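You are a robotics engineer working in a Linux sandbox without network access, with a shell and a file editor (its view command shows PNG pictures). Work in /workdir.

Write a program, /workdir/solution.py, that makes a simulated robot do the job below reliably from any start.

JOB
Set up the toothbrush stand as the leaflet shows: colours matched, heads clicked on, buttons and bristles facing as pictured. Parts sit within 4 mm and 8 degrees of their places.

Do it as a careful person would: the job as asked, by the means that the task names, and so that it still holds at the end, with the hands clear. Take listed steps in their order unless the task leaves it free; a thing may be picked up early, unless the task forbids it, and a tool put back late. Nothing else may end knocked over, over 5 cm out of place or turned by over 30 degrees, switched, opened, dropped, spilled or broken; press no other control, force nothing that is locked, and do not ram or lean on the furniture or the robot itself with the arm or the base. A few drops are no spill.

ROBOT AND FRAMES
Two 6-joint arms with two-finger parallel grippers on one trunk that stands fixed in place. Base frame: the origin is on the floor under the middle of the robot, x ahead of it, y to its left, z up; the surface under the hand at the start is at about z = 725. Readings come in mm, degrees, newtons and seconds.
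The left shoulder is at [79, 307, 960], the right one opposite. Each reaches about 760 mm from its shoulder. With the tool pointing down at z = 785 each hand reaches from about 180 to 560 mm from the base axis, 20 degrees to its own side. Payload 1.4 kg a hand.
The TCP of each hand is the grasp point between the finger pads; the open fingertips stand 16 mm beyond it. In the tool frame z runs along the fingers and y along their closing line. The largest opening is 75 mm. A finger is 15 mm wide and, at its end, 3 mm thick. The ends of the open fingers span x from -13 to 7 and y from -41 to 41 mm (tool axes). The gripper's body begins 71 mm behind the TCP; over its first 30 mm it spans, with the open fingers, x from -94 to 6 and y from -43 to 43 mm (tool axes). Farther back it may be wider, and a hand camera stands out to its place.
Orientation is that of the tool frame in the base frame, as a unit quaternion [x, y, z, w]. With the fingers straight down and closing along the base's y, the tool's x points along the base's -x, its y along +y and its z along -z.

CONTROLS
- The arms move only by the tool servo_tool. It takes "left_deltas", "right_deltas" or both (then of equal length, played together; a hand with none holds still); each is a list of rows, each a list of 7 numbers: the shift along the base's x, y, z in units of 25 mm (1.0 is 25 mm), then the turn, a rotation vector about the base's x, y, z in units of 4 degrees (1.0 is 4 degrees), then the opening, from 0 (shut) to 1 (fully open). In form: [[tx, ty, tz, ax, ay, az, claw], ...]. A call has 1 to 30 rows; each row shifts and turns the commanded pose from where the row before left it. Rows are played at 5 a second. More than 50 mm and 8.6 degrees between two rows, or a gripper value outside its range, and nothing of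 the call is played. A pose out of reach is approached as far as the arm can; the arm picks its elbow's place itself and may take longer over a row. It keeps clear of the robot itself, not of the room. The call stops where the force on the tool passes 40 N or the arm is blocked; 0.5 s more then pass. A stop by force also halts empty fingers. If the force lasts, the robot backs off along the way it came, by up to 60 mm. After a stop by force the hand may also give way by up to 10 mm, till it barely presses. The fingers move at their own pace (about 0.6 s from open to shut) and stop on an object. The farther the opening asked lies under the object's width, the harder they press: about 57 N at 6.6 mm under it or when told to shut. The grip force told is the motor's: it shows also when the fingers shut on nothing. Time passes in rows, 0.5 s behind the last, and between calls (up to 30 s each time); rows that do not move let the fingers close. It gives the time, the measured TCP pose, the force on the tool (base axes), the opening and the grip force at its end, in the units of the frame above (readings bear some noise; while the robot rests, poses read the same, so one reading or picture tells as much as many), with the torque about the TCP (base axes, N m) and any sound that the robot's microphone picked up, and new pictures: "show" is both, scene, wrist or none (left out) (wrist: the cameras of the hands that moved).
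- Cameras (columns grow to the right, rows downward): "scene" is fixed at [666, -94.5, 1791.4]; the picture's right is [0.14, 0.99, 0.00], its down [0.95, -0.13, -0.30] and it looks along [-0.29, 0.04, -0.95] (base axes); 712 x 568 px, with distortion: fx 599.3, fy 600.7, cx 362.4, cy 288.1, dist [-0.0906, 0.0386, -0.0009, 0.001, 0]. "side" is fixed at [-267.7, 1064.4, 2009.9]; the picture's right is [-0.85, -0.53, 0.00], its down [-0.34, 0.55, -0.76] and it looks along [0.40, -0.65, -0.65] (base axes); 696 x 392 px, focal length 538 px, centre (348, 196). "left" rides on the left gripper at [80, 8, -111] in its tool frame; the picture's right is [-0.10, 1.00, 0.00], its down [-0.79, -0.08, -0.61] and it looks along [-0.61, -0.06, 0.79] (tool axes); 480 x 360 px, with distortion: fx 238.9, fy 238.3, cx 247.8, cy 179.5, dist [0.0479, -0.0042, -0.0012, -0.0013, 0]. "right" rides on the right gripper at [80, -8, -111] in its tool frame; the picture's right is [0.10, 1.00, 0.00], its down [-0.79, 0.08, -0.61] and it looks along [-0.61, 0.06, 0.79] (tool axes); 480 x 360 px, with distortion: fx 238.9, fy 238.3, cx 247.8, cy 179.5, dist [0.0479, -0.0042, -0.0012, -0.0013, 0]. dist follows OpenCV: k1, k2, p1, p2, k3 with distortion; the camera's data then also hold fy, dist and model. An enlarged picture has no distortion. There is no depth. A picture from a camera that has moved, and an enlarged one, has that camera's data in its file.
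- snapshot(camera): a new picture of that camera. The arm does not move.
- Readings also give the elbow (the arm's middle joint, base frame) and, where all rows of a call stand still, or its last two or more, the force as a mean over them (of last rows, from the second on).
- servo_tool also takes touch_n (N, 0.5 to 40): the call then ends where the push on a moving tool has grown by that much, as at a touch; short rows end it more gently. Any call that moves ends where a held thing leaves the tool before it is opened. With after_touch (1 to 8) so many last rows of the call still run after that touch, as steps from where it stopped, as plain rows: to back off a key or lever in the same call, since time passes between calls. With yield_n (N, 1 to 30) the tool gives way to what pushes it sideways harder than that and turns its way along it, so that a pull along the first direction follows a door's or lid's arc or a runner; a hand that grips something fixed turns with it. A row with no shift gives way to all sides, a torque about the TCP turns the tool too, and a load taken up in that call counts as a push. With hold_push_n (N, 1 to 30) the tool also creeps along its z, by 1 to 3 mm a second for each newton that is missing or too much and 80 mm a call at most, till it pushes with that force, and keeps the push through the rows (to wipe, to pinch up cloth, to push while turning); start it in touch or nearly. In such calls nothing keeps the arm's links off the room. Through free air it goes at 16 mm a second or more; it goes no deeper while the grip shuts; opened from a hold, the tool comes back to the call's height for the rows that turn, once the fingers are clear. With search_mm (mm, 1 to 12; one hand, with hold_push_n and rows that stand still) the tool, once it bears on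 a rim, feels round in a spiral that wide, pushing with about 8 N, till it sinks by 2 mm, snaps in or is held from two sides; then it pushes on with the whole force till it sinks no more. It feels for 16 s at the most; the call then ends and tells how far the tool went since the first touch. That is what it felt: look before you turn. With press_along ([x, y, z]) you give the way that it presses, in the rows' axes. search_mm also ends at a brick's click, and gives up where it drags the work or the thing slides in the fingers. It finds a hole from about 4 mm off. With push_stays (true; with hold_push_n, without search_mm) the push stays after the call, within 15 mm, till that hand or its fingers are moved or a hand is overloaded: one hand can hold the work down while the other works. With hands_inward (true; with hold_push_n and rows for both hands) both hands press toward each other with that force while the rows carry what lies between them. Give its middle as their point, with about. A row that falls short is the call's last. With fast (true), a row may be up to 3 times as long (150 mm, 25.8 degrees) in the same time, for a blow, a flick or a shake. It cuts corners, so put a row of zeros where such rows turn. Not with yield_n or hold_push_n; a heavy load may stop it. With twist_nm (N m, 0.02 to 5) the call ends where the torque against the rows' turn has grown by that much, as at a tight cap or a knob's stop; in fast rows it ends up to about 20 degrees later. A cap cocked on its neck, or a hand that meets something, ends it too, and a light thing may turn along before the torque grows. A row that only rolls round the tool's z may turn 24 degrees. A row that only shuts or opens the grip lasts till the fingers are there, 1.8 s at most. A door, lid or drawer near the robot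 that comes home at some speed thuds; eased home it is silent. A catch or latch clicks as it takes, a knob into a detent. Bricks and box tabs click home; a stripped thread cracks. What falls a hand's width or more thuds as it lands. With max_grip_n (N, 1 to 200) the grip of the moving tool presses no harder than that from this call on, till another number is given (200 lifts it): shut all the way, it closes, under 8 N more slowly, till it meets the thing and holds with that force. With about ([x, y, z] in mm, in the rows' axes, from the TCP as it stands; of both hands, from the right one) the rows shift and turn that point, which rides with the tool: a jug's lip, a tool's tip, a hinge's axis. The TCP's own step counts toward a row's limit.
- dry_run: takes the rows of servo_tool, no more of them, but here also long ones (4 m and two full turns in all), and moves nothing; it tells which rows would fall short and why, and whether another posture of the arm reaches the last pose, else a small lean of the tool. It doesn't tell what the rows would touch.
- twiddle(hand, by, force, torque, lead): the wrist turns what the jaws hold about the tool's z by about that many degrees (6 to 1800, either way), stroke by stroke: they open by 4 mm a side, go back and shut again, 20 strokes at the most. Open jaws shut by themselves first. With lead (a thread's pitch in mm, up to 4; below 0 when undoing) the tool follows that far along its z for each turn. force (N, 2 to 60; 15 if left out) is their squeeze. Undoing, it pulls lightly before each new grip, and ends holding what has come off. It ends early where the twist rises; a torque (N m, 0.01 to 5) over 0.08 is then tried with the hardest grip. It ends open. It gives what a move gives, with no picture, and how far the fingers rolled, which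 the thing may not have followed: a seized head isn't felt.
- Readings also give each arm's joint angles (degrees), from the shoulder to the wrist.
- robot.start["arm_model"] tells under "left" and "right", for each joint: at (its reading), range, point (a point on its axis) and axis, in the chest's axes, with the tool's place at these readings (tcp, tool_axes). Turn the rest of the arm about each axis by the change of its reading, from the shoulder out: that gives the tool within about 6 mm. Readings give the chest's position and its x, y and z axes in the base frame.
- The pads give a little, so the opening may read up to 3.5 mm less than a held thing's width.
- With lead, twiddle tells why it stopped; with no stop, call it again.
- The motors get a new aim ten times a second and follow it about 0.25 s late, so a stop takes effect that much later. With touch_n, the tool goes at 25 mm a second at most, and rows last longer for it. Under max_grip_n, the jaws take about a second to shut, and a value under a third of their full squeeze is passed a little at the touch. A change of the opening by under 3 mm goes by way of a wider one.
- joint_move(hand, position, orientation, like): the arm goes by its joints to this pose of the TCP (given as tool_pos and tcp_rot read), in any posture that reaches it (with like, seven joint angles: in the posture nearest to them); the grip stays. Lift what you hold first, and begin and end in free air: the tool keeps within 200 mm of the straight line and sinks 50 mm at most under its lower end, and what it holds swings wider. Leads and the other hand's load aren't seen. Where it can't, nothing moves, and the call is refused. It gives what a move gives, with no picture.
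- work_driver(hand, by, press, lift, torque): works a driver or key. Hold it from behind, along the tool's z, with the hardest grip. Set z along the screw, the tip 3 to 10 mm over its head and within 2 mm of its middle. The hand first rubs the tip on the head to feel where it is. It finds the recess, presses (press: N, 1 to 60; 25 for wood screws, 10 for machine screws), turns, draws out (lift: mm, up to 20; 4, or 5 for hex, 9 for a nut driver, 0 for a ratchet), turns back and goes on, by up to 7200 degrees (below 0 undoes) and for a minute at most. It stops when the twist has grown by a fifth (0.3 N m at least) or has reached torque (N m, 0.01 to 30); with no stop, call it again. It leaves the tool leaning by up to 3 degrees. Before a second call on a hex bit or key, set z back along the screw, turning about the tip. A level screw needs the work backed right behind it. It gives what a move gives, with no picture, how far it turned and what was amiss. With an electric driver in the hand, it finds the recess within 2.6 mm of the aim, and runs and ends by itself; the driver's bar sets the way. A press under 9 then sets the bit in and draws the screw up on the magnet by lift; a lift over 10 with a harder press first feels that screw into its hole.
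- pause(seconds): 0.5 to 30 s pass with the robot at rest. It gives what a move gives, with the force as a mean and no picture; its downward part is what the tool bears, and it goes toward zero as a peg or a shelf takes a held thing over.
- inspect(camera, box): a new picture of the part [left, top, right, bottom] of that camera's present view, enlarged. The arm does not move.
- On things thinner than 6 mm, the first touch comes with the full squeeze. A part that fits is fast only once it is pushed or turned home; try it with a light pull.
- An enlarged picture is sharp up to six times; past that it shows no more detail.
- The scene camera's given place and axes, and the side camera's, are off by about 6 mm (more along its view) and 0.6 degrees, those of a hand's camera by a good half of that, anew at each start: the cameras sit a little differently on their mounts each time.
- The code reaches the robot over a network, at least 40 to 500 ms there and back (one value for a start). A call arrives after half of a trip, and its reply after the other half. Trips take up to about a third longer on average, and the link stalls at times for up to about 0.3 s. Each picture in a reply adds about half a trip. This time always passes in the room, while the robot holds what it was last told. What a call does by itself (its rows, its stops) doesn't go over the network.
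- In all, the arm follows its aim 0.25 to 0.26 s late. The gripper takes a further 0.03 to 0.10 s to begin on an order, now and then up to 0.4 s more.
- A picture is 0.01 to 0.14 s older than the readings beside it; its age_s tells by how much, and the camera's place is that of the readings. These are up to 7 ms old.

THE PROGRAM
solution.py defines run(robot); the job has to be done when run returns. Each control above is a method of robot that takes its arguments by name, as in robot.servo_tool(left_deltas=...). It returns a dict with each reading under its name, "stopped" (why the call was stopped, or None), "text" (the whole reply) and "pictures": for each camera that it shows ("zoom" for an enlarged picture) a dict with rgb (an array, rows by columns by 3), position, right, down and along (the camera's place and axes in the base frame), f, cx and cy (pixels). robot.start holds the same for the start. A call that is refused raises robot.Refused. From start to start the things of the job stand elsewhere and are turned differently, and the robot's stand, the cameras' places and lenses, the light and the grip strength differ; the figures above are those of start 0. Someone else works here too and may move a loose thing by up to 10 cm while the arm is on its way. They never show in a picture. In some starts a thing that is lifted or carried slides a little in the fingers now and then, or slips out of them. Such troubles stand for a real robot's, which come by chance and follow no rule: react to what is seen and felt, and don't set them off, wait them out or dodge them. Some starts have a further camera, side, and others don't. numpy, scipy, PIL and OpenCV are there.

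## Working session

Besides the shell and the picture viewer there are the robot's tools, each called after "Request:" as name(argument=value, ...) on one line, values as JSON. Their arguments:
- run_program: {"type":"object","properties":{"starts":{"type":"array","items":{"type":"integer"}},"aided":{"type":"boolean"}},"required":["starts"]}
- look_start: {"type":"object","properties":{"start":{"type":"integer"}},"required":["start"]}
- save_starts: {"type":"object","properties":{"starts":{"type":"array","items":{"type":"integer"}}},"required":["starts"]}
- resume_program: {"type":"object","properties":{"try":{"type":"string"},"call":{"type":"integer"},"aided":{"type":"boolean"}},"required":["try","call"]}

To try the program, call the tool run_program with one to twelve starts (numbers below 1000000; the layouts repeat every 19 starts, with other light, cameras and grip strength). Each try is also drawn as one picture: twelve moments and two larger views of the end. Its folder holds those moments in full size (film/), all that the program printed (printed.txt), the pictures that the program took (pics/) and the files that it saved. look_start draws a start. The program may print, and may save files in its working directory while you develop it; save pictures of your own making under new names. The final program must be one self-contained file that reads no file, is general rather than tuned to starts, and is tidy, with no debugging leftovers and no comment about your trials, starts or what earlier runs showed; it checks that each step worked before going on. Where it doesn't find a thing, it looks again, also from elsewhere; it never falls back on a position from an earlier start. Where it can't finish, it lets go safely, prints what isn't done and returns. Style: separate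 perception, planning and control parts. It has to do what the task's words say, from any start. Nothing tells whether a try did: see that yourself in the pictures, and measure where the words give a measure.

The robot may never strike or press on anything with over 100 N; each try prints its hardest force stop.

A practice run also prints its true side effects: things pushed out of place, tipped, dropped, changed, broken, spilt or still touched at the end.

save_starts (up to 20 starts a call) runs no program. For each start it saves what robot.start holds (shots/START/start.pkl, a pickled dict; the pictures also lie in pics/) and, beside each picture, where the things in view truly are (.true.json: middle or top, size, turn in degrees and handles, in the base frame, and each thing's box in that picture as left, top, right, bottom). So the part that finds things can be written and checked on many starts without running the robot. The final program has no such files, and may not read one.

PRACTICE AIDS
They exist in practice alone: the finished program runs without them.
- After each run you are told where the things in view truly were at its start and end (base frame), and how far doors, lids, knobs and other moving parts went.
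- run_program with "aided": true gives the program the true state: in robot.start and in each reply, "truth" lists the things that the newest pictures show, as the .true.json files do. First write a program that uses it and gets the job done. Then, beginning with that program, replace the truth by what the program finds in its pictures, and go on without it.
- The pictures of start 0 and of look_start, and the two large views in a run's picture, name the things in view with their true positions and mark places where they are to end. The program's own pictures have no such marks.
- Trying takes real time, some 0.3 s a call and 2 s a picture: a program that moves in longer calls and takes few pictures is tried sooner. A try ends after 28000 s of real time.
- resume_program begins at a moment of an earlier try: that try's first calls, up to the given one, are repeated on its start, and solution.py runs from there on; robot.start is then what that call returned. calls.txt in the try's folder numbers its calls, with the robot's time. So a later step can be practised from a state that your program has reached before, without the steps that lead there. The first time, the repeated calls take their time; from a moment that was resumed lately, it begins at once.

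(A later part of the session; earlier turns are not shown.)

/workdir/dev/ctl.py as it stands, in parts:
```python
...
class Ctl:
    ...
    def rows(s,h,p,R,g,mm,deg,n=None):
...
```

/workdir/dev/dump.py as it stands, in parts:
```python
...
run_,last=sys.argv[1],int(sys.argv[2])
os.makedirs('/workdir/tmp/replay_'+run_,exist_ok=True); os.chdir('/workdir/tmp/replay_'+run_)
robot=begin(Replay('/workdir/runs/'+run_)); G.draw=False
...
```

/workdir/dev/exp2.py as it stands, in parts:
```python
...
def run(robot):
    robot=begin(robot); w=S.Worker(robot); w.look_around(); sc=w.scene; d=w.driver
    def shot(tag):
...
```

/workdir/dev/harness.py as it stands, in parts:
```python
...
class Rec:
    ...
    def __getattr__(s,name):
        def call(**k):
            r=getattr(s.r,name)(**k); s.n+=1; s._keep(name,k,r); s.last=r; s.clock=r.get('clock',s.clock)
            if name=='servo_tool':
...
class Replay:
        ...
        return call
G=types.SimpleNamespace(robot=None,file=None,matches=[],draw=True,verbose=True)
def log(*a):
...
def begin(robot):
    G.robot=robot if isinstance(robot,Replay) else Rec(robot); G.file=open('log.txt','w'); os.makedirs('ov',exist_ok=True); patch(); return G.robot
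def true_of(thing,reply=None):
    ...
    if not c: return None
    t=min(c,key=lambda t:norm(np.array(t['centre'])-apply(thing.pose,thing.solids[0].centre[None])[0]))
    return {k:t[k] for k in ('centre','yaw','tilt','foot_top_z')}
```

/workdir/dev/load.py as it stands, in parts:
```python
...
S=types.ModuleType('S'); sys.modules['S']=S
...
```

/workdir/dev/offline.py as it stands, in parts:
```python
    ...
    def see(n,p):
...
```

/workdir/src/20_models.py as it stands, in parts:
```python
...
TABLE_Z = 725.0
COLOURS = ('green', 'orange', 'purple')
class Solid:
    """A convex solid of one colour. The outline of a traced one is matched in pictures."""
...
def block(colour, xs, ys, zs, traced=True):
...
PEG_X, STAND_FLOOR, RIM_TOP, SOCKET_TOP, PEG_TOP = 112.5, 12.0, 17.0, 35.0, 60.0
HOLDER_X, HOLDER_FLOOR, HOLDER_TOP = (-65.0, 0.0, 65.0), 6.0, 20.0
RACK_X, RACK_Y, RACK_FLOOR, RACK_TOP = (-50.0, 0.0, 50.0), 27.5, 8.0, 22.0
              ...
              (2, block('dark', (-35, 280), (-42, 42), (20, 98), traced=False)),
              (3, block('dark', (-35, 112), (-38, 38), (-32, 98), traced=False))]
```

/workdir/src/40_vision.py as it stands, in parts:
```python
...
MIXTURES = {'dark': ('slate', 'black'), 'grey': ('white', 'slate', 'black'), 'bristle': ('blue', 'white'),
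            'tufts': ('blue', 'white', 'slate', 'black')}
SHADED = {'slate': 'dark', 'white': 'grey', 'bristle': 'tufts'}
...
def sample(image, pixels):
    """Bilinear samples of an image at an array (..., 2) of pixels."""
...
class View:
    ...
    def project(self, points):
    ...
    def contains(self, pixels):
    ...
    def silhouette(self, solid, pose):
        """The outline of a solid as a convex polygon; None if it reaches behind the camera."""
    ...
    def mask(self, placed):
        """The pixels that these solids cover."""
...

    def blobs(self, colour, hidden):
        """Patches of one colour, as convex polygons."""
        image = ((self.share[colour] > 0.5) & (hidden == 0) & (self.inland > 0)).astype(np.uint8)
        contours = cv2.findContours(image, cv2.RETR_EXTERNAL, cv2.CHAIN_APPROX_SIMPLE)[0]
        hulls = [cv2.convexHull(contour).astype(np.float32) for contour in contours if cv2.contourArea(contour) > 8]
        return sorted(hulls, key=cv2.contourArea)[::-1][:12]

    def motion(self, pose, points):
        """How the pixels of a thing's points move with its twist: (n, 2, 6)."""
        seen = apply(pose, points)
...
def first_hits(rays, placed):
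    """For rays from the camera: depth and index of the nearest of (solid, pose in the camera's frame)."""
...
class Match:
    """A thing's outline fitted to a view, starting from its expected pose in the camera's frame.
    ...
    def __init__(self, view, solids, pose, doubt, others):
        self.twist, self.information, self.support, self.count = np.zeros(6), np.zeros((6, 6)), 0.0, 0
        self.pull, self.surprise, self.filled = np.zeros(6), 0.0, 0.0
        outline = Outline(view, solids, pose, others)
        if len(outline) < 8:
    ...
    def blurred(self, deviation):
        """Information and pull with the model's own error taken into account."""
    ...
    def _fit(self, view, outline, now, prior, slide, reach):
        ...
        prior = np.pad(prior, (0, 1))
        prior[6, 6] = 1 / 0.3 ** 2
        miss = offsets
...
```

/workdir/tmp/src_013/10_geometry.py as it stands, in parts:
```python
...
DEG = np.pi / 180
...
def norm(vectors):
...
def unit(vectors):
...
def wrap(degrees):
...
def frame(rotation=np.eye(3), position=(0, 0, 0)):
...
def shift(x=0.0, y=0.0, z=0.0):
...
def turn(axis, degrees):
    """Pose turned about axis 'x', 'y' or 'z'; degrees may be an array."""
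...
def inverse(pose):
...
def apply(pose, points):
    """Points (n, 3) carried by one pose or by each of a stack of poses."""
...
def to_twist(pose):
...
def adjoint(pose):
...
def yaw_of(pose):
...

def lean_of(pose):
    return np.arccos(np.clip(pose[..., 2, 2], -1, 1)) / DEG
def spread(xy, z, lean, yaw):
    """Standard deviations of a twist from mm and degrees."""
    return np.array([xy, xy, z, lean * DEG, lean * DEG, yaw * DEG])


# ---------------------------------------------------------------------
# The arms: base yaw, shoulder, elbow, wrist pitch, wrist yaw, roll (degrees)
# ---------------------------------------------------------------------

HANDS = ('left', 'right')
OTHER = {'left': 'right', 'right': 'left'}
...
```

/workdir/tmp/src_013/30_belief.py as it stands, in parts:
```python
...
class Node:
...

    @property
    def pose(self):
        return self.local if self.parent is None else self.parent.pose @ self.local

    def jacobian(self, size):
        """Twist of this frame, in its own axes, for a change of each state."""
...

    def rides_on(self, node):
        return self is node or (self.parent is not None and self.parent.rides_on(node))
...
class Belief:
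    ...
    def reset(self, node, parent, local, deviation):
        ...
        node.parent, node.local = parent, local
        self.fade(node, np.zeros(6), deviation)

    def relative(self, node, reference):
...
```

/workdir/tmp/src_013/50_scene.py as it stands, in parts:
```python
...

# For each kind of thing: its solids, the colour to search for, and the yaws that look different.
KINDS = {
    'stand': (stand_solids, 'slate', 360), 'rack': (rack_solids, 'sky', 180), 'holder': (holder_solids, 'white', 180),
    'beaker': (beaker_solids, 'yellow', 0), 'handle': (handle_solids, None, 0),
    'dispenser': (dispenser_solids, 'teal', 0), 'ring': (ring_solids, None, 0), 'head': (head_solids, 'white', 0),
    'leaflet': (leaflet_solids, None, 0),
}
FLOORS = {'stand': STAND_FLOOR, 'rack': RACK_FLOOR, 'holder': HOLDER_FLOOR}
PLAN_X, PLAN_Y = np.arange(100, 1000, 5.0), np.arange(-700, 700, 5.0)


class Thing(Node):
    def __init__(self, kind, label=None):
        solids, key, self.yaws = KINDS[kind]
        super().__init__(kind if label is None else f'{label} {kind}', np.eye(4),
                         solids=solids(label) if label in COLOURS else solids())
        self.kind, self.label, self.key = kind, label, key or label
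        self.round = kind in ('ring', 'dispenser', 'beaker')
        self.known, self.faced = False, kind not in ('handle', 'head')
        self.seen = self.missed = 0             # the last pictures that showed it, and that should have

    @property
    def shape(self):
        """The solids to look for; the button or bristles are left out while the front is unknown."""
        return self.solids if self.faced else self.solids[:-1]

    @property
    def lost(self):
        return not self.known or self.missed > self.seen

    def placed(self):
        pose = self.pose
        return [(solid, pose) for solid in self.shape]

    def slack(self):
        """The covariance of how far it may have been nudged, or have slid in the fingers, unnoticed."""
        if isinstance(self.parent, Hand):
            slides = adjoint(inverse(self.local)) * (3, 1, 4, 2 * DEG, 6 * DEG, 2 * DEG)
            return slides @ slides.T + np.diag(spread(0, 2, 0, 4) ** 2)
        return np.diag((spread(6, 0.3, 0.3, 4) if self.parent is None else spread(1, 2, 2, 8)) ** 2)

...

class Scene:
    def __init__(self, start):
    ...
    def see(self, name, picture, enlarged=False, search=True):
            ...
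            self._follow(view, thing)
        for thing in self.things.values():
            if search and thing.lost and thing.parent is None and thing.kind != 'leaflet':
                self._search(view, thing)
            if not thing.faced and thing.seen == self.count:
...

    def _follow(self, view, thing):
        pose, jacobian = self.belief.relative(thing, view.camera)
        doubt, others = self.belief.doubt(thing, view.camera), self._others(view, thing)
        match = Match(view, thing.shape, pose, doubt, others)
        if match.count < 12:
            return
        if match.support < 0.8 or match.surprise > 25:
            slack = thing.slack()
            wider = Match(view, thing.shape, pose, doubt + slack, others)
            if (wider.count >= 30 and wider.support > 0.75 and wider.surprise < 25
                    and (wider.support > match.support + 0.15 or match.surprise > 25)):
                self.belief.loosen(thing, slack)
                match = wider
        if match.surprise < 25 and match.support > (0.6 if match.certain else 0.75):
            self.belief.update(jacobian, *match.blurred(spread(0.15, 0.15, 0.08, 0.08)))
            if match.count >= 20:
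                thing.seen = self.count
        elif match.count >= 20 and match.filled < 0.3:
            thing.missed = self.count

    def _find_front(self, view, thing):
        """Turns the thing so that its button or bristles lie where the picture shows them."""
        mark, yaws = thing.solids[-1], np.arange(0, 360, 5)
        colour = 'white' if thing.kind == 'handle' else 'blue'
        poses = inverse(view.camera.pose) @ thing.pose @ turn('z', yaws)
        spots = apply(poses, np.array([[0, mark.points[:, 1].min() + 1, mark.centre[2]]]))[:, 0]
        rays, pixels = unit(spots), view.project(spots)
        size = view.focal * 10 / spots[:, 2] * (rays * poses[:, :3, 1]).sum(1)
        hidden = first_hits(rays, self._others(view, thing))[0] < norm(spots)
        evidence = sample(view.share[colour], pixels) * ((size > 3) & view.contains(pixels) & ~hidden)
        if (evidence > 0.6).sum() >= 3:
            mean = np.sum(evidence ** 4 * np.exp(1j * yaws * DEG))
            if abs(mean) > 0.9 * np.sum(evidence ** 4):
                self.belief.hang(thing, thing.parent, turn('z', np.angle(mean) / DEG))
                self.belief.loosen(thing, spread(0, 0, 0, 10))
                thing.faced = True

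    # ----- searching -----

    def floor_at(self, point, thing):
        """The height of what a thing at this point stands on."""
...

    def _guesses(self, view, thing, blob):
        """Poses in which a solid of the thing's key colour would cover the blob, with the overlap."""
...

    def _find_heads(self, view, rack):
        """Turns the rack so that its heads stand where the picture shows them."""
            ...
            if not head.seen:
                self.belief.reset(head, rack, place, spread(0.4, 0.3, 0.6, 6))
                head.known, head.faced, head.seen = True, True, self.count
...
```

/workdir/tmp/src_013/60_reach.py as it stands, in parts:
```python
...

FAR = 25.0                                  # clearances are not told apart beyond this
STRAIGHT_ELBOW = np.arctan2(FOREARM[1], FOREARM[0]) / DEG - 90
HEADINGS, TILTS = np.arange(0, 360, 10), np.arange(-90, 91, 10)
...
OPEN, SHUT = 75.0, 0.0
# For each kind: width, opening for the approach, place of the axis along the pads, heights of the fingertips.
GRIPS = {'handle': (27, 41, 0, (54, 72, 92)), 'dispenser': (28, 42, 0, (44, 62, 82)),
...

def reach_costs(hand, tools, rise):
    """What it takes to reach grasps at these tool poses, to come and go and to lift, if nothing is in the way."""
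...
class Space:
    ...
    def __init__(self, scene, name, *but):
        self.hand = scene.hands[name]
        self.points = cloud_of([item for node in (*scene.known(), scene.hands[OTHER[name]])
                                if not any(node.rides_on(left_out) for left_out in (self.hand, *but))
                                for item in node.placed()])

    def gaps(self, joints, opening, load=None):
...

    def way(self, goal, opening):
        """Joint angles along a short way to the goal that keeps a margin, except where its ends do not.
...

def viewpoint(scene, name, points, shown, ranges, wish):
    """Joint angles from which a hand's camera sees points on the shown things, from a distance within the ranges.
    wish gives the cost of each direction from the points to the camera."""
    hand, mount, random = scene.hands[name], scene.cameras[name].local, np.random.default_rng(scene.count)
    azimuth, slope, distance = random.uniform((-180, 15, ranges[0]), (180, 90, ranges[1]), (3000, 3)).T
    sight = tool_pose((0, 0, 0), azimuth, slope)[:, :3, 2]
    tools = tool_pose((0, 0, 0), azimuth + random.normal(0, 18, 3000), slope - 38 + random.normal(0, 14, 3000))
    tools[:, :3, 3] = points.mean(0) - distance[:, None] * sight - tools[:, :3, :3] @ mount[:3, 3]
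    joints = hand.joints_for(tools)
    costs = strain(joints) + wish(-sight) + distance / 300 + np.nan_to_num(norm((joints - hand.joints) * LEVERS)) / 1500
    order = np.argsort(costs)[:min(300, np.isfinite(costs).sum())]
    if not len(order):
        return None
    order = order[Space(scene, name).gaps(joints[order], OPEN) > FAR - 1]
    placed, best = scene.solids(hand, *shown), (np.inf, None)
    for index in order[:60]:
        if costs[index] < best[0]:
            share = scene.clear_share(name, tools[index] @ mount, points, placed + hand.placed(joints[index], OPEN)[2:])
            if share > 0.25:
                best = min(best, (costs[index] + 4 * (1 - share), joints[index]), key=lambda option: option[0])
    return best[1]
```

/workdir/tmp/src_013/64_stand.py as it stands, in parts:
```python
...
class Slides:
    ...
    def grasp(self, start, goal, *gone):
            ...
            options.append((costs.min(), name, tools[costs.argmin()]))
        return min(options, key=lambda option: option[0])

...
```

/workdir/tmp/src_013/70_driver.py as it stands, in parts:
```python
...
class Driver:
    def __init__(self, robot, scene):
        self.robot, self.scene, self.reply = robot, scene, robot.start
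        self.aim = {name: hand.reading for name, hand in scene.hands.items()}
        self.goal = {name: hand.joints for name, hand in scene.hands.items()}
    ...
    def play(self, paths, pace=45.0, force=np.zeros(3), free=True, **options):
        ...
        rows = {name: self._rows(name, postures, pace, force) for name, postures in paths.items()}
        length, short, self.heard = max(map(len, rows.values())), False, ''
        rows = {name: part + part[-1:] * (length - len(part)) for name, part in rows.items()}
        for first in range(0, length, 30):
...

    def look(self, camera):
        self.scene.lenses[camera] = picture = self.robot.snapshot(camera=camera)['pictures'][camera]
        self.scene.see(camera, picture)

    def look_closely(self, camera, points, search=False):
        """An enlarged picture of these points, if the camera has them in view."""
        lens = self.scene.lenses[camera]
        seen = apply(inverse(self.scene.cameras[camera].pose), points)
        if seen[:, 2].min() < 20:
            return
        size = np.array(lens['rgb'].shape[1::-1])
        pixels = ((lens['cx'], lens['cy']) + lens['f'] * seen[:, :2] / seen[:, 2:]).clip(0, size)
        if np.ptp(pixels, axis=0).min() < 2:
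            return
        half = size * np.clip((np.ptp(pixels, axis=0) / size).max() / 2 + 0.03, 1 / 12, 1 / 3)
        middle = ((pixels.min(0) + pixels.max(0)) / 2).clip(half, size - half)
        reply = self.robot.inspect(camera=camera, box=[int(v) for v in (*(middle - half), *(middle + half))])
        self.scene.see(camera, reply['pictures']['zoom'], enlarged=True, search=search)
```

```bash
cd /workdir; cp -r src tmp/src_before_rework; python3 - <<'E'
import re
def sub(path, old, new, count=1):
    s=open(path).read(); assert s.count(old)>=1,(path,old); 
    assert count!=1 or s.count(old)==1,(path,old,s.count(old))
    open(path,'w').write(s.replace(old,new))

# geometry
sub('src/10_geometry.py','''def lean_of(pose):''','''def unturned(pose, like):
    """The pose, turned about its own z so as to lie nearest to another."""
    return pose @ turn('z', yaw_of(inverse(pose) @ like))


def lean_of(pose):''')
sub('src/10_geometry.py','''    return np.array([xy, xy, z, lean * DEG, lean * DEG, yaw * DEG])
''','''    return np.array([xy, xy, z, lean * DEG, lean * DEG, yaw * DEG])


def carried(deviation, pose):
    """The covariance of a twist whose standard deviations are given in the axes of this pose."""
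    root = adjoint(pose) * deviation
    return root @ root.T
''')
# models
sub('src/20_models.py','''              (3, block('dark', (-35, 112), (-38, 38), (-32, 98), traced=False))]
''','''              (3, block('dark', (-35, 112), (-38, 38), (-32, 98), traced=False))]
BEAM = block('dark', (90, 152), (-432, 432), (798, 862), traced=False)      # the front of what carries the arms
''')
# belief
sub('src/30_belief.py','''        self.fade(node, np.zeros(6), deviation)
''','''        self.fade(node, np.zeros(6), np.zeros(6))
        self.loosen(node, deviation)
''')
# vision
sub('src/40_vision.py',"""            'tufts': ('blue', 'white', 'slate', 'black')}""","""            'tufts': ('blue', 'white', 'slate', 'black'), 'tube': ('teal', 'white', 'slate')}""")
sub('src/40_vision.py',"prior[6, 6] = 1 / 0.3 ** 2","prior[6, 6] = 1 / (0.3 ** 2 + (0.12 * view.focal / seen[:, 2].mean()) ** 2)")
sub('src/40_vision.py','''        self.pull, self.surprise, self.filled = np.zeros(6), 0.0, 0.0
''','''        self.pull, self.surprise, self.filled, self.found = np.zeros(6), 0.0, 0.0, np.zeros(0, bool)
''')

p='src/50_scene.py'
s=open(p).read()
a=s.index('# For each kind of thing'); b=s.index('class Scene:')
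s=s[:a]+'''# For each kind of thing: its solids, the colour to search for, and the yaws that look different.
KINDS = {
    'stand': (stand_solids, 'slate', 360), 'rack': (rack_solids, 'sky', 180), 'holder': (holder_solids, 'white', 180),
    'beaker': (beaker_solids, 'yellow', 0), 'handle': (handle_solids, None, 0),
    'dispenser': (dispenser_solids, 'teal', 0), 'ring': (ring_solids, None, 0), 'head': (head_solids, None, 0),
    'leaflet': (leaflet_solids, None, 0),
}
FLOORS = {'stand': STAND_FLOOR, 'rack': RACK_FLOOR, 'holder': HOLDER_FLOOR}
FRONTS = {'handle': 'white', 'head': 'blue'}                # the colour of what marks the front
WHOLES = {'head': 'tufts', 'dispenser': 'tube'}             # the mixture of colours that the whole part shows
LYING = {'handle': 90, 'dispenser': 90, 'beaker': 93.2, 'ring': 90, 'head': 90.8}   # the lean of a fallen part
PLAN_X, PLAN_Y = np.arange(100, 1000, 5.0), np.arange(-700, 700, 5.0)


class Thing(Node):
    def __init__(self, kind, label=None):
        solids, key, self.yaws = KINDS[kind]
        super().__init__(kind if label is None else f'{label} {kind}', np.eye(4),
                         solids=solids(label) if label in COLOURS else solids())
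        self.kind, self.label = kind, label
        self.round, self.radius = kind in LYING and kind not in FRONTS, self.solids[0].points[:, 0].max()
        self.known, self.faced = False, kind not in FRONTS
        self.seen = self.missed = 0             # the last pictures that showed it, and that should have
        points = np.vstack([solid.points for solid in self.solids])
        self.box = np.array([points.min(0), points.max(0)])
        self.middle = np.array([0, 0, self.box[1, 2] / 2])
        self.patches = [solid for solid in self.solids if solid.colour == (key or label) and solid.traced]
        self.whole = [Solid(WHOLES[kind], np.vstack([solid.points for solid in self.solids[:3 if kind == 'head' else 4]]))
                      ] if kind in WHOLES else []

    @property
    def shape(self):
        """The solids to look for; the button or bristles are left out while the front is unknown."""
        return self.solids if self.faced else self.solids[:-1]

    @property
    def lost(self):
        return not self.known or self.missed > self.seen

    @property
    def lying(self):
        return lean_of(self.pose) > 45

    def placed(self):
        pose = self.pose
        return [(solid, pose) for solid in self.shape]

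    def level_doubt(self, pose, deviation):
        """A covariance in the thing's own axes at this pose, from deviations in base axes about its middle."""
        return carried(deviation, frame(pose[:3, :3].T, self.middle))

    def slack(self):
        """The covariance of how far it may have been nudged, or have slid in the fingers, unnoticed."""
        if isinstance(self.parent, Hand):
            return carried(np.array([3, 1, 4, 2 * DEG, 6 * DEG, 2 * DEG]), inverse(self.local)) \\
                + np.diag(spread(0, 2, 0, 4) ** 2)
        if self.lying:
            return self.level_doubt(self.pose, spread(6, 4, 5, 6)) + np.diag(spread(0, 0, 0, 20) ** 2)
        return np.diag((spread(6, 0.3, 0.3, 4) if self.parent is None else spread(1, 2, 2, 8)) ** 2)

    def span(self, low=0.0, high=np.inf):
        """The corners of a box around the part of the thing between two heights."""
        box = self.box.clip((-np.inf, -np.inf, low), (np.inf, np.inf, high))
        return apply(self.pose, np.array(list(itertools.product(*box.T))))


'''+s[b:]
s=s.replace('''        for thing in self.things.values():
            if search and thing.lost and thing.parent is None and thing.kind != 'leaflet':
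''','''        for thing in self.things.values():
            if search and thing.lost and thing.parent is None:
''')
a=s.index('    def _follow('); b=s.index('    # ----- searching')
s=s[:a]+'''    def _follow(self, view, thing):
        """Matches a thing where it is expected and, if that fits badly, as if it or its base had been nudged."""
        self.belief.loosen(thing, thing.slack() / 3600)
        pose, jacobian = self.belief.relative(thing, view.camera)
        doubt, others = self.belief.doubt(thing, view.camera), self._others(view, thing)
        match = Match(view, thing.shape, pose, doubt, others)
        if match.count < 12:
            return
        nudges, root = [(thing, thing.slack())], thing.root
        if isinstance(root, Hand):
            nudges.append((thing, 9 * thing.slack()))
        elif root is not thing and root.seen < self.count:
            nudges.append((root, root.slack()))
        for node, slack in nudges:
            if match.support < 0.8 or match.surprise > 25:
                carry = adjoint(inverse(thing.pose) @ node.pose)
                wider = Match(view, thing.shape, pose, doubt + carry @ slack @ carry.T, others)
                better = wider.found.sum() > (0.9 if match.surprise > 25 else 1.25) * match.found.sum()
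                if better and wider.count >= 30 and wider.support > 0.78 and wider.surprise < 25:
                    self.belief.loosen(node, slack)
                    match = wider
                    break
        if match.surprise < 25 and match.support > (0.6 if match.certain else 0.75):
            self.belief.update(jacobian, *match.blurred(spread(0.15, 0.15, 0.08, self._yaw_blur(view, thing, match))))
            if match.count >= 20:
                thing.seen = self.count
        elif match.count >= 20 and match.filled < 0.3:
            thing.missed = self.count

    @staticmethod
    def _yaw_blur(view, thing, match):
        """Which way a button or bristles face shows well only where they are seen in full, from the front."""
        if thing.kind not in FRONTS:
            return 0.08
        pose, mark = inverse(view.camera.pose) @ thing.pose, thing.solids[-1]
        eye = unit(inverse(pose)[:3, 3] - mark.centre)
        pixels = view.project(apply(pose, mark.points))
        whole = (pixels > 5).all() and (pixels < view.size - 5).all()
        facing = eye[1] < -0.47 if thing.kind == 'handle' else eye[2] > 0.9 or (eye[1] < 0 and abs(eye[0]) < 0.35)
        shown = match.found[match.outline.owner == len(thing.solids) - 1].sum()
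        return 1.0 if whole and facing and shown >= (10 if thing.kind == 'handle' else 24) else 40.0

    def _find_front(self, view, thing):
        """Turns the thing so that its button or bristles lie where the picture shows them."""
        mark, yaws = thing.solids[-1], np.arange(0, 360, 5)
        poses = inverse(view.camera.pose) @ thing.pose @ turn('z', yaws)
        spots = apply(poses, np.array([[0, mark.points[:, 1].min() + 1, mark.centre[2]]]))[:, 0]
        rays, pixels = unit(spots), view.project(spots)
        size = view.focal * 10 / spots[:, 2] * (rays * poses[:, :3, 1]).sum(1)
        if thing.kind == 'head':
            size = np.where(size > -0.5 * size.max(), size.max(), 0)
        hidden = first_hits(rays, self._others(view, thing))[0] < norm(spots) - 3
        evidence = sample(view.share[FRONTS[thing.kind]], pixels) * ((size > 3) & view.contains(pixels) & ~hidden)
        if (evidence > 0.6).sum() >= 3:
            mean = np.sum(evidence ** 4 * np.exp(1j * yaws * DEG))
            if abs(mean) > (0.9 if thing.kind == 'handle' else 0.75) * np.sum(evidence ** 4):
                self.belief.hang(thing, thing.parent, turn('z', np.angle(mean) / DEG))
                self.belief.loosen(thing, spread(0, 0, 0, 10 if thing.kind == 'handle' else 20))
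                thing.faced = True

'''+s[b:]
a=s.index('    def _guesses('); b=s.index('    def _find_heads')
s=s[:a]+'''    def _guesses(self, view, thing, solid, attitudes, blob):
        """Poses, in one of the attitudes, in which this solid of the thing would cover the blob, with the overlap."""
        camera, area = view.camera.pose, cv2.contourArea(blob)
        moments = cv2.moments(blob)
        ray = camera[:3, :3] @ view.rays(np.array([moments['m10'], moments['m01']]) / moments['m00'])
        back, poses, overlaps = inverse(camera), [], []
        for attitude in attitudes if ray[2] < -0.1 else []:
            centre, floor = apply(attitude, solid.centre[None])[0], TABLE_Z
            for _ in range(2):
                point = camera[:3, 3] + ray * (floor + centre[2] - camera[2, 3]) / ray[2]
                floor = self.floor_at(point, thing)
            poses.append(shift(*(point - centre)) @ attitude)
            polygon = view.silhouette(solid, back @ poses[-1])
            shared = 0 if polygon is None else cv2.intersectConvexConvex(polygon, blob)[0]
            overlaps.append(shared and shared / (cv2.contourArea(polygon) + area - shared))
            if not poses[1:] and (polygon is None or not 0.15 < area / cv2.contourArea(polygon) < 3):
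                break
        peaks = ndimage.maximum_filter1d(overlaps or [0], 9, mode='wrap')
        return [(overlap, pose) for overlap, peak, pose in zip(overlaps, peaks, poses) if overlap == peak > 0.3]

    def _plausible(self, view, thing, pose):
        """Whether a thing can be there: on the table, and not inside another one."""
        if not (PLAN_X[0] < pose[0, 3] < PLAN_X[-1] and PLAN_Y[0] < pose[1, 3] < PLAN_Y[-1]):
            return False
        middle = apply(pose, thing.solids[0].centre[None])
        for other in self.known():
            local = apply(inverse(other.pose), middle)[0]
            if other is not thing and other.kind != 'holder' and not other.lost and any(
                    (solid.planes[:, :3] @ local + solid.planes[:, 3]).max() < 0 for solid in other.solids):
                return False
        if thing.seen and self.edges is not None:
            return self.inland(middle[0]) > -10
        angles = np.linspace(0, 2 * np.pi, 16, endpoint=False)
        size = np.abs(thing.solids[0].points[:, :2]).max(0) + (30 if thing.kind == 'handle' else 10)
        around = np.c_[np.c_[np.cos(angles), np.sin(angles)] * size * 1.3, np.zeros(16)]
        pixels = view.project(apply(inverse(view.camera.pose) @ pose, around))
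        return sample(view.share['wood'] + view.share['sky'], pixels).mean() > 0.3

    def _candidates(self, view, thing, others):
        """Likely poses, the best first. A part that was seen before may have fallen over since."""
        attitudes, patches = [turn('z', np.arange(0, max(thing.yaws, 1), 6))], thing.patches
        if thing.seen and thing.kind in LYING:
            attitudes.append(turn('z', np.arange(0, 360, 6)) @ shift(z=thing.radius) @ turn('x', LYING[thing.kind]))
            patches = patches + thing.whole
        guesses = []
        for patch in patches:
            like = ('dark', patch.colour, *MIXTURES.get(patch.colour, ())) if thing.seen else ()
            known = [(solid, pose) for solid, pose in others if solid.colour in like
                     or (solid.colour == 'dark' and solid.radius < 75 and view.camera.parent)]
            for blob in view.blobs(patch.colour, cv2.dilate(view.mask(known), np.ones((7, 7), np.uint8))):
                guesses += [guess for each in attitudes for guess in self._guesses(view, thing, patch, each, blob)]
        return [pose for _, pose in sorted(guesses, key=lambda guess: -guess[0]) if self._plausible(view, thing, pose)]

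    def _search(self, view, thing):
        others, back, best, score = self._others(view, thing), inverse(view.camera.pose), None, 0
        shape = thing.solids[:-1] if thing.kind in FRONTS else thing.solids
        for pose in self._candidates(view, thing, others)[:6 if thing.seen else 4]:
            doubt = thing.level_doubt(pose, spread(10, 2, 3, 8) if lean_of(pose) > 45 else
                                      spread(14, 3 if thing.kind == 'handle' else 0.2, 0.1, 6))
            carry = adjoint(inverse(back @ pose))
            match = Match(view, shape, back @ pose, carry @ self.belief.doubt(view.camera, None) @ carry.T + doubt, others)
            if match.count >= (14 if thing.kind == 'ring' else 50) and match.support > 0.78 and match.filled > 0.6:
                if match.support * match.count ** 0.25 > score:
                    best, score = (pose, doubt, match), match.support * match.count ** 0.25
        if best:
            pose, doubt, match = best
            self.belief.reset(thing, None, pose, doubt)
            self.belief.update(self.belief.relative(thing, view.camera)[1], match.information, match.pull)
            thing.known, thing.seen, thing.faced = True, self.count, thing.kind not in FRONTS
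            if thing.kind == 'rack':
                self._find_heads(view, thing)

'''+s[b:]
s=s.replace("spread(0.4, 0.3, 0.6, 6))","spread(0.4, 0.3, 0.6, 3))")
open(p,'w').write(s)
sub('src/30_belief.py','''    def rides_on(self, node):''','''    @property
    def root(self):
        return self if self.parent is None else self.parent.root

    def rides_on(self, node):''')
E
sed -n 1,60p dev/offline.py
```

```text
from load import *
from calib import truth_things,nodes_from_truth
import time
def errors(sc,s):
    T=nodes_from_truth(truth_things(s)); out=[]
    for t in sc.things.values():
        if t.kind=='leaflet': continue
        if not t.known: out.append(t.name+' ???'); continue
        c=[n for n in T if n.name.split()[0]==t.kind and (t.kind!='handle' or n.name.endswith(t.label))]
        n=min(c,key=lambda n:norm(n.pose[:3,3]-t.pose[:3,3])); d=t.pose[:3,3]-n.pose[:3,3]
        y=wrap(yaw_of(t.pose)-yaw_of(n.pose)) if t.kind in('stand','rack','handle','head') else 0
        out.append(f"{t.name[:2] if t.label else ''}{t.kind[:4]} {d[0]:.0f},{d[1]:.0f},{d[2]:.0f}"+(f" y{y:.0f}" if abs(y)>1.5 else '')+('' if t.faced else ' unfaced')+(' LOST' if t.lost else ''))
    return ' | '.join(out)
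if __name__=='__main__':
  for s in map(int,sys.argv[1].split(',')):
    D=pickle.load(open(f'/workdir/runs/008_start{s}/data.pkl','rb')); st=pickle.load(open(f'/workdir/shots/{s}/start.pkl','rb'))
    sc=Scene(st); t0=time.time(); log=[]
    def see(n,p):
        k={t.name:(t.known,t.pose[:3,3].copy()) for t in sc.things.values()}; sc.see(n,p)
        log.append(n[:2]+':'+','.join(t.name.replace(' ','')[:8]+('!' if k[t.name][0] else '') for t in sc.known() if (not k[t.name][0] or norm(k[t.name][1]-t.pose[:3,3])>25) and t.kind!='head'))
    for n in ('scene','left','right'): see(n,st['pictures'][n])
    for sh in D['shots'][:int(sys.argv[2])]:
        sc.read(sh['read']); see(sh['name'].split('_')[1],sh['pic'])
    for t in sc.known('handle'): sc.settle(t)
    t1=time.time(); b=sc.find_leaflet(); L=sc.things['leaflet'].pose
    print(s,f'{t1-t0:.1f}s {time.time()-t1:.1f}s',' '.join(log)); print('   ',errors(sc,s)); print('    leaflet',round(b,2),L[:2,3],yaw_of(L).round())
    w,wh=sc.plan[1:]/(sc.plan[0]+.05); im=(np.stack([w+wh,w*.6+wh,wh],-1).clip(0,1)*255).astype('u1').copy()
    q=apply(L,np.array([[-210.,0,0],[210,0,0]])); cv2.line(im,*[(int((p[1]+700)/5),int((p[0]-100)/5)) for p in q],(255,0,0),1)
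    Image.fromarray(im[::-1,::-1]).save(f'/workdir/tmp/plan{s}.png')
```

```bash
cd /workdir; cat > /tmp/ed.py <<'E'
def sub(path, old, new):
    s=open(path).read(); assert s.count(old)==1,(path,old,s.count(old))
    open(path,'w').write(s.replace(old,new))
def between(path, start, end, new):
    s=open(path).read(); a=s.index(start); b=s.index(end,a) if end else len(s)
    open(path,'w').write(s[:a]+new+s[b:])
E
cp /tmp/ed.py dev/ed.py; python3 - <<'E'
import sys; sys.path.insert(0,'dev')
from ed import *
between('src/40_vision.py','    def blobs(','    def motion(','''    def blobs(self, colour, hidden):
        """The largest patches of one colour, as convex polygons."""
        image = ((self.share[colour] > 0.5) & (hidden == 0) & (self.inland > 0)).astype(np.uint8)
        contours = cv2.findContours(image, cv2.RETR_LIST, cv2.CHAIN_APPROX_SIMPLE)[0]
        hulls = [cv2.convexHull(contour).astype(np.float32) for contour in contours
                 if cv2.contourArea(contour, oriented=True) < -8]
        return sorted(hulls, key=cv2.contourArea)[::-1][:30]

''')
p='src/60_reach.py'
sub(p,'''def reach_costs(hand, tools, rise):''','''def lying_grasps(thing):
    """Tool poses in a fallen part's frame, by tilt and height, that close level and keep the fingertips off what
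    it lies on; with their costs."""
    down = thing.pose[:3, :3].T @ -UP
    down, headings = unit(down * (1, 1, 0)), np.arctan2(down[1], down[0]) / DEG + np.where(TILTS < 0, 180, 0)
    tools = turn('z', headings)[:, None] @ grasps(thing.kind)[0]
    excess = (apply(tools, FINGER_SOLIDS[1][0].points) @ down).max(-1) - (thing.radius - 1.8)
    costs = grasp_costs(thing.kind, thing.faced)[np.round(headings / 10).astype(int) % len(HEADINGS), np.arange(len(TILTS))]
    return frame(position=-excess.clip(0, None)[..., None] * down) @ tools, costs + np.where(excess < 4, 0, np.inf)


def reach_costs(hand, tools, rise):''')
sub(p,'''        self.points = cloud_of([item for node in (*scene.known(), scene.hands[OTHER[name]])
                                if not any(node.rides_on(left_out) for left_out in (self.hand, *but))
                                for item in node.placed()])
''','''        self.points = cloud_of([item for node in (*scene.known(), scene.hands[OTHER[name]])
                                if not any(node.rides_on(left_out) for left_out in (self.hand, *but))
                                for item in node.placed()] + [(BEAM, np.eye(4))])
''')
between(p,'    def way(self, goal, opening):','def viewpoint(','''    def _lead(self, joints, opening):
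        """Short steps from a posture straight out to where there is room, coming no nearer to anything."""
        tool, leads = self.hand.frames_at(joints)[-1], []
        for direction in (-tool[:3, 2], unit(UP - tool[:3, 2]), UP):
            steps = self.hand.joints_for(moved(tool, np.arange(8, 121, 8)[:, None] * direction))
            steps = np.vstack([joints, steps[np.minimum.accumulate(np.isfinite(strain(steps)))]])
            gaps = self.gaps(steps, opening, self.hand.held)
            clear = (np.minimum.accumulate(gaps) > gaps[0] - 1.5) & (gaps > ROOM)
            leads += [steps[:clear.argmax() + 1]] if clear.any() else []
        return min(leads, key=len, default=joints[None])

    def _crossing(self, ends, opening):
        """Steps between two postures that keep a margin, except where these do not; longer ones where there is room."""
        places, least = self.hand.frames_at(ends)[-1][:, :3, 3], self.gaps(ends, opening, self.hand.held)
        routes = self._routes(ends)
        for margin, slope, tries in ((FAR - 1, 0.25, 120), (12, 0.15, len(routes))):
            for route in routes[:tries]:
                steps = self._steps(route)
                apart = cdist(self.hand.frames_at(steps)[-1][:, :3, 3], places)
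                need = np.minimum(margin, (least - np.clip(least / 5, 1, 3) + slope * apart).min(1))
                if len(steps) > 8 and (self.gaps(steps[2::6], opening, self.hand.held) < need[2::6]).any():
                    continue
                gaps = self.gaps(steps, opening, self.hand.held)
                if (gaps >= need).all():
                    roomy = (ndimage.minimum_filter1d(gaps, 7) > FAR - 1) & (apart[:, 1] > 0)
                    return steps[~roomy | (np.arange(len(steps)) % 3 == 0)]
        return None

    def way(self, goal, opening):
        """Joint angles, a row apart, along a short and clear way to the goal."""
        start = self.hand.joints
        direct = np.linspace(start, goal, int(np.abs(goal - start) @ LEVERS / 10) + 2)
        if len(direct) < 10 and (gaps := self.gaps(direct, opening, self.hand.held)).min() > gaps[[0, -1]].min() - 0.5:
            return direct
        out, back = self._lead(start, opening), self._lead(goal, opening)[::-1]
        crossing = self._crossing(np.array([out[-1], back[0]]), opening)
        return None if crossing is None else np.vstack([out[1:], crossing, back[1:]])


''')
sub(p,"FAR = 25.0                                  # clearances are not told apart beyond this","FAR = 25.0                                  # clearances are not told apart beyond this\nROOM = 18.0                                 # with less clearance the hand only moves straight and slowly")
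between(p,'def viewpoint(',None,'''def viewpoint(scene, name, points, shown, ranges, wish):
    """Cost and joint angles for a hand's camera to see points on the shown things, from a distance within the ranges.
    wish gives the cost of each direction from the points to the camera."""
    hand, mount, random = scene.hands[name], scene.cameras[name].local, np.random.default_rng(scene.count)
    azimuth, slope, distance = random.uniform((-180, 12, ranges[0]), (180, 90, ranges[1]), (6000, 3)).T
    sight = tool_pose((0, 0, 0), azimuth, 90 - slope)[:, :3, 2]
    tools = tool_pose((0, 0, 0), azimuth + random.normal(0, 18, 6000), 90 - slope - 38 + random.normal(0, 14, 6000))
    tools[:, :3, 3] = points.mean(0) - distance[:, None] * sight - tools[:, :3, :3] @ mount[:3, 3]
    joints = hand.joints_for(tools)
    costs = strain(joints) + wish(-sight) + distance / 300 + np.nan_to_num(norm((joints - hand.joints) * LEVERS)) / 1500
    order, best = np.argsort(costs)[:min(500, np.isfinite(costs).sum())], (np.inf, None)
    if not len(order):
        return best
    placed = scene.solids(hand, *shown)
    for index in order[Space(scene, name).gaps(joints[order], OPEN) > FAR - 1][:60]:
        if costs[index] < best[0]:
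            share = scene.clear_share(name, tools[index] @ mount, points, placed + hand.placed(joints[index], OPEN)[2:])
            if share > 0.25:
                best = min(best, (costs[index] + 4 * (1 - share), joints[index]), key=lambda option: option[0])
    return best


''')
E
python3 - <<'E'
import sys; sys.path.insert(0,'/workdir/dev')
from load import *
im=np.zeros((50,50),'u1'); im[5:45,5:45]=1; im[15:35,15:35]=0; im[22:28,22:28]=1
print([cv2.contourArea(c,oriented=True) for c in cv2.findContours(im,cv2.RETR_LIST,cv2.CHAIN_APPROX_SIMPLE)[0]])
print(tool_pose((0,0,0),0,15)[:3,2],tool_pose((0,0,0),0,90)[:3,2])
E
```

```text
[-25.0, 439.0, -1521.0]
[ 0.26  0.   -0.97] [1. 0. 0.]
```

```bash
cd /workdir; cat > src/62_transfer.py <<'E'
# =====================================================================
# Planning, part 2: which hand takes a part how, and where it sets it down.
# =====================================================================

RELAY = 3.0                                 # the cost of setting a part down on the way and taking it anew
TWIST = 2.0                                 # the cost of gripping it anew in its seat to turn it
LIFT = 26.0                                 # frees a part from its cup or peg
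PULL = 70.0                                 # how far a ring beyond the hands' grasp is drawn in


class Place:
    """Where a thing is set down: a pose in a base's frame (None: the room), entered from depth above it."""

    def __init__(self, base, local, depth=0.0):
        self.base, self.local, self.depth = base, local, depth

    @property
    def pose(self):
        """On a handle, the front lies midway between the handle's and the stand's."""
        if self.base is None:
            return self.local
        off = yaw_of(self.base.local) if self.base.kind == 'handle' and self.base.parent else 0
        return self.base.pose @ turn('z', -off / 2) @ self.local

    def turned(self, yaw):
        return Place(self.base, self.local @ turn('z', yaw), self.depth)


def leaflet_steps(things):
    """The leaflet's steps in their order, each as the seats of its parts."""
    def socket(colour):
        return Place(things['stand'], shift(SOCKET_X[colour], 0, STAND_FLOOR), SOCKET_TOP - STAND_FLOOR)

    def neck(colour, z):
        return Place(things[f'{colour} handle'], shift(z=z), HANDLE_TOP - z)

    heads = [thing for thing in things.values() if thing.kind == 'head']
    return [{things[f'{colour} handle']: socket(colour) for colour in COLOURS},
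            {things[f'{colour} ring']: neck(colour, SHOULDER_Z) for colour in COLOURS},
            {head: neck(colour, NECK_Z) for head, colour in zip(heads, COLOURS)},
            {things['dispenser']: socket('white')},
            {things['beaker']: Place(things['stand'], shift(PEG_X, 0, STAND_FLOOR), PEG_TOP - STAND_FLOOR)}]


def turned_costs(costs):
    """From the costs of grasps on a thing, those on the same thing turned by each of the headings."""
    return np.stack([np.roll(costs, -step, 0) for step in range(len(HEADINGS))])


def cheapest(options):
    return min(options, key=lambda option: option[0])


class Transfer:
    """The ways to bring a part to its seat: at once, or by a free spot on the table. With no seat the part is
    only put aside, away from the points that are to be kept clear."""

    def __init__(self, scene, thing, seat, keep_clear=np.zeros((0, 3))):
        self.scene, self.thing, self.seat, self.keep_clear = scene, thing, seat, keep_clear
        self.spaces = {name: Space(scene, name, thing, scene.hands[OTHER[name]]) for name in HANDS}
        self.grasps, self.own = grasps(thing.kind), grasp_costs(thing.kind, thing.faced)
        riders = [(solid, inverse(thing.pose) @ pose) for rider in scene.known()
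                  if rider.parent is thing for solid, pose in rider.placed()]
        if riders:
            gaps = hand_gaps(cloud_of(riders), self.grasps.reshape(-1, 4, 4), GRIPS[thing.kind][1])
            self.own = self.own + crowding(gaps).reshape(self.own.shape)

    def _costs(self, name, place, tools, own=0.0, checked=True):
        """Costs of tool poses in the part's frame while it is at a place."""
        space, tools, rise = self.spaces[name], place.pose @ tools, max(place.depth + 8, LIFT)
        if not checked:
            return own + reach_costs(space.hand, tools, rise)
        return space.costs(tools, GRIPS[self.thing.kind][1], rise, own + np.zeros(tools.shape[:-2]))

    @functools.cached_property
    def _seat_costs(self):
        if self.seat is None:
            return dict.fromkeys(HANDS, self.own)
        costs = {name: self._costs(name, self.seat, self.grasps, self.own) for name in HANDS}
        return {name: each.min(0) + np.zeros(each.shape) if self.thing.round else each for name, each in costs.items()}

    def _onward(self, spot, checked):
        """By the yaw at which the part stands on a spot: the cost of bringing it to its seat from there."""
        usable = np.where(np.isfinite(self.own).any(0), 0, np.inf)
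        there = {name: self._costs(name, spot, self.grasps, usable, checked) for name in HANDS}
        direct = np.min([(turned_costs(there[name]) + self._seat_costs[name]).min((1, 2, 3)) for name in HANDS], 0)
        again = np.min([(turned_costs(there[name]) + self.own).min((1, 2, 3)) for name in HANDS], 0)
        return np.minimum(direct, again + 2 * RELAY + min(costs.min() for costs in self._seat_costs.values()))

    def _spots(self, radius):
        """Points on the table with room around them, each with the cost of its narrowness."""
        points = np.array([(x, y, TABLE_Z) for x in range(240, 640, 45) for y in range(-450, 451, 45)])
        taken = np.vstack([self.spaces['left'].points, self.keep_clear])
        room = np.minimum(KDTree(taken[:, :2]).query(points[:, :2])[0], self.scene.inland(points))
        return [(point, np.square(max(1 - gap / 90, 0))) for point, gap in zip(points, room - radius) if gap > 30]

    def _best(self, tools, sources):
        """Cost, hand, grasp and place, from the costs of taking the part by tool poses turned through the headings."""
        def choice(place, onward, extra, checked=True):
            options = []
            for name, source in sources.items():
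                usable = np.where(np.isfinite(source).any(0), 0, np.inf)
                total = turned_costs(self._costs(name, place, tools, usable, checked)) + source
                total += onward[:, None, None, None] + extra
                step, *index = np.unravel_index(total.argmin(), total.shape)
                options.append((total.min(), name, tools[tuple(index)], place.turned(HEADINGS[step])))
            return cheapest(options)

        best = (np.inf, None, None, None)
        if self.seat is not None:
            right = (HEADINGS == 0) | self.thing.round | (not self.thing.faced)
            best = choice(self.seat, np.where(right, 0, TWIST + np.abs(wrap(HEADINGS)) / 90), 0)
        relay = RELAY * (1 if self.thing.round or self.seat is None else 2)
        if best[0] > relay + min(source.min() for source in sources.values()) + 0.6:
            spots = [(Place(None, shift(*point)), relay + narrow) for point, narrow in self._spots(self.thing.radius)]
            spots = [(choice(spot, self._onward(spot, False), extra, False)[0], spot, extra) for spot, extra in spots]
            for hope, spot, extra in sorted(spots, key=lambda item: item[0])[:12]:
                if hope < best[0] - 0.3:
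                    best = cheapest([best, choice(spot, self._onward(spot, True), extra)])
        return best

    def sources(self):
        here = Place(None, self.thing.pose)
        return {name: self._costs(name, here, self.grasps, self.own) for name in HANDS}

    def taking(self):
        """For a part at rest: cost, hand, and the tool's pose in the part's frame."""
        if not self.thing.lying:
            return self._best(self.grasps, self.sources())[:3]
        (tools, own), first = lying_grasps(self.thing), np.where(HEADINGS == 0, 0, np.inf)[:, None, None]
        sources = {name: self._costs(name, Place(None, self.thing.pose), tools, own) for name in HANDS}
        best = self._best(turn('z', HEADINGS)[:, None, None] @ tools, {name: first + sources[name] for name in HANDS})
        return cheapest([best[:3]] + [(costs.min() + 6 * RELAY, name, tools.reshape(-1, 4, 4)[costs.argmin()])
                                      for name, costs in sources.items()])

    def setting(self):
        """For a part in the hand: cost and place."""
        tools = turn('z', HEADINGS)[:, None, None] @ inverse(self.thing.local)
        cost, _, _, place = self._best(tools, {self.thing.parent.name: np.where(HEADINGS == 0, 0, np.inf)[:, None, None]})
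        return cost, place

    def laying(self):
        """For a fallen part in the hand: cost and place to lay it with its top toward the robot, for a better grasp."""
        thing, name = self.thing, self.thing.parent.name
        level = turn('z', np.arctan2(thing.pose[1, 2], thing.pose[0, 2]) / DEG + 90) @ turn('x', LYING[thing.kind])
        lying = turn('z', -yaw_of(level)) @ unturned(level, thing.pose) @ shift(*-thing.middle)
        options = [(np.inf, None)]
        for point, narrow in self._spots(thing.middle[2]):
            poses = shift(*point + thing.radius * UP) @ turn('z', HEADINGS) @ lying
            outward = poses[:, :3, 2] @ unit((point - ARM_BASE[name]) * (1, 1, 0))
            costs = self.spaces[name].costs(poses @ inverse(thing.local), GRIPS[thing.kind][1], LIFT,
                                            3 * outward + narrow + norm(point - (400, 0, TABLE_Z)) / 200)
            options.append((costs.min(), Place(None, poses[costs.argmin()])))
        return cheapest(options)

    def twisting(self):
        """For a part in its seat: cost, hand and grasp to turn it toward its front, and how far that goes."""
        wanted, options = yaw_of(inverse(self.thing.pose) @ self.seat.pose), []
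        usable = np.where(np.isfinite(self.own).any(0), 0, np.inf)
        for name in HANDS:
            worst = there = self._costs(name, Place(None, self.thing.pose), self.grasps, usable)
            for step in range(1, int(abs(wanted) / 10) + 2):
                worst = np.maximum(worst, np.roll(there, -step if wanted > 0 else step, 0))
                angle = np.clip(wanted, -10 * step, 10 * step)
                total = worst + self.own + (TWIST + abs(wanted - angle) / 30 if angle != wanted else 0)
                options.append((total.min(), name, self.grasps.reshape(-1, 4, 4)[total.argmin()], angle))
        return cheapest(options)

    def drawing(self):
        """For a ring too far away to be gripped: cost, hand, the pose in which the shut fingertips rest in its
        hole, and the way to draw it."""
        options, top = [], self.thing.pose[:3, 3] + 7 * UP
        for name, space in self.spaces.items():
            inward = unit((ARM_BASE[name] - top) * (1, 1, 0))
            heading, tilt, roll = np.reshape(np.meshgrid((-15, 0, 15), range(20, 70, 4), (-90, 0, 90)), (3, -1))
            tools = tool_pose(top, heading + np.arctan2(-inward[1], -inward[0]) / DEG, tilt) @ turn('z', roll)
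            tools = tools @ shift(-1, 0, -14)
            costs = np.max([space.costs(moved(tools, part * PULL * inward), SHUT, LIFT, tilt / 30) for part in (0, 0.5, 1)], 0)
            options.append((costs.min(), name, tools[costs.argmin()], PULL * inward))
        return cheapest(options)


E
python3 - <<'E'
import sys; sys.path.insert(0,'dev')
from ed import *
sub('src/64_stand.py',"        return min(options, key=lambda option: option[0])","        return cheapest(options)")
s=open('src/64_stand.py').read().rstrip('\n')+'\n\n\n'; open('src/64_stand.py','w').write(s)
p='src/70_driver.py'
sub(p,"        self.robot, self.scene, self.reply = robot, scene, robot.start\n","        self.robot, self.scene, self.reply, self.heard = robot, scene, robot.start, ''\n")
sub(p,"        length, short, self.heard = max(map(len, rows.values())), False, ''\n","        length, short = max(map(len, rows.values())), False\n")
between(p,'    def look(self, camera):',None,'''    def look(self, camera):
        self.scene.see(camera, self.robot.snapshot(camera=camera)['pictures'][camera])

    def look_closely(self, camera, points, search=False):
        """An enlarged picture of these points, if the camera has them in view."""
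        lens = self.scene.lenses[camera]
        seen = apply(inverse(self.scene.cameras[camera].pose), points)
        if seen[:, 2].min() < 20:
            return
        size = np.array(lens['rgb'].shape[1::-1])
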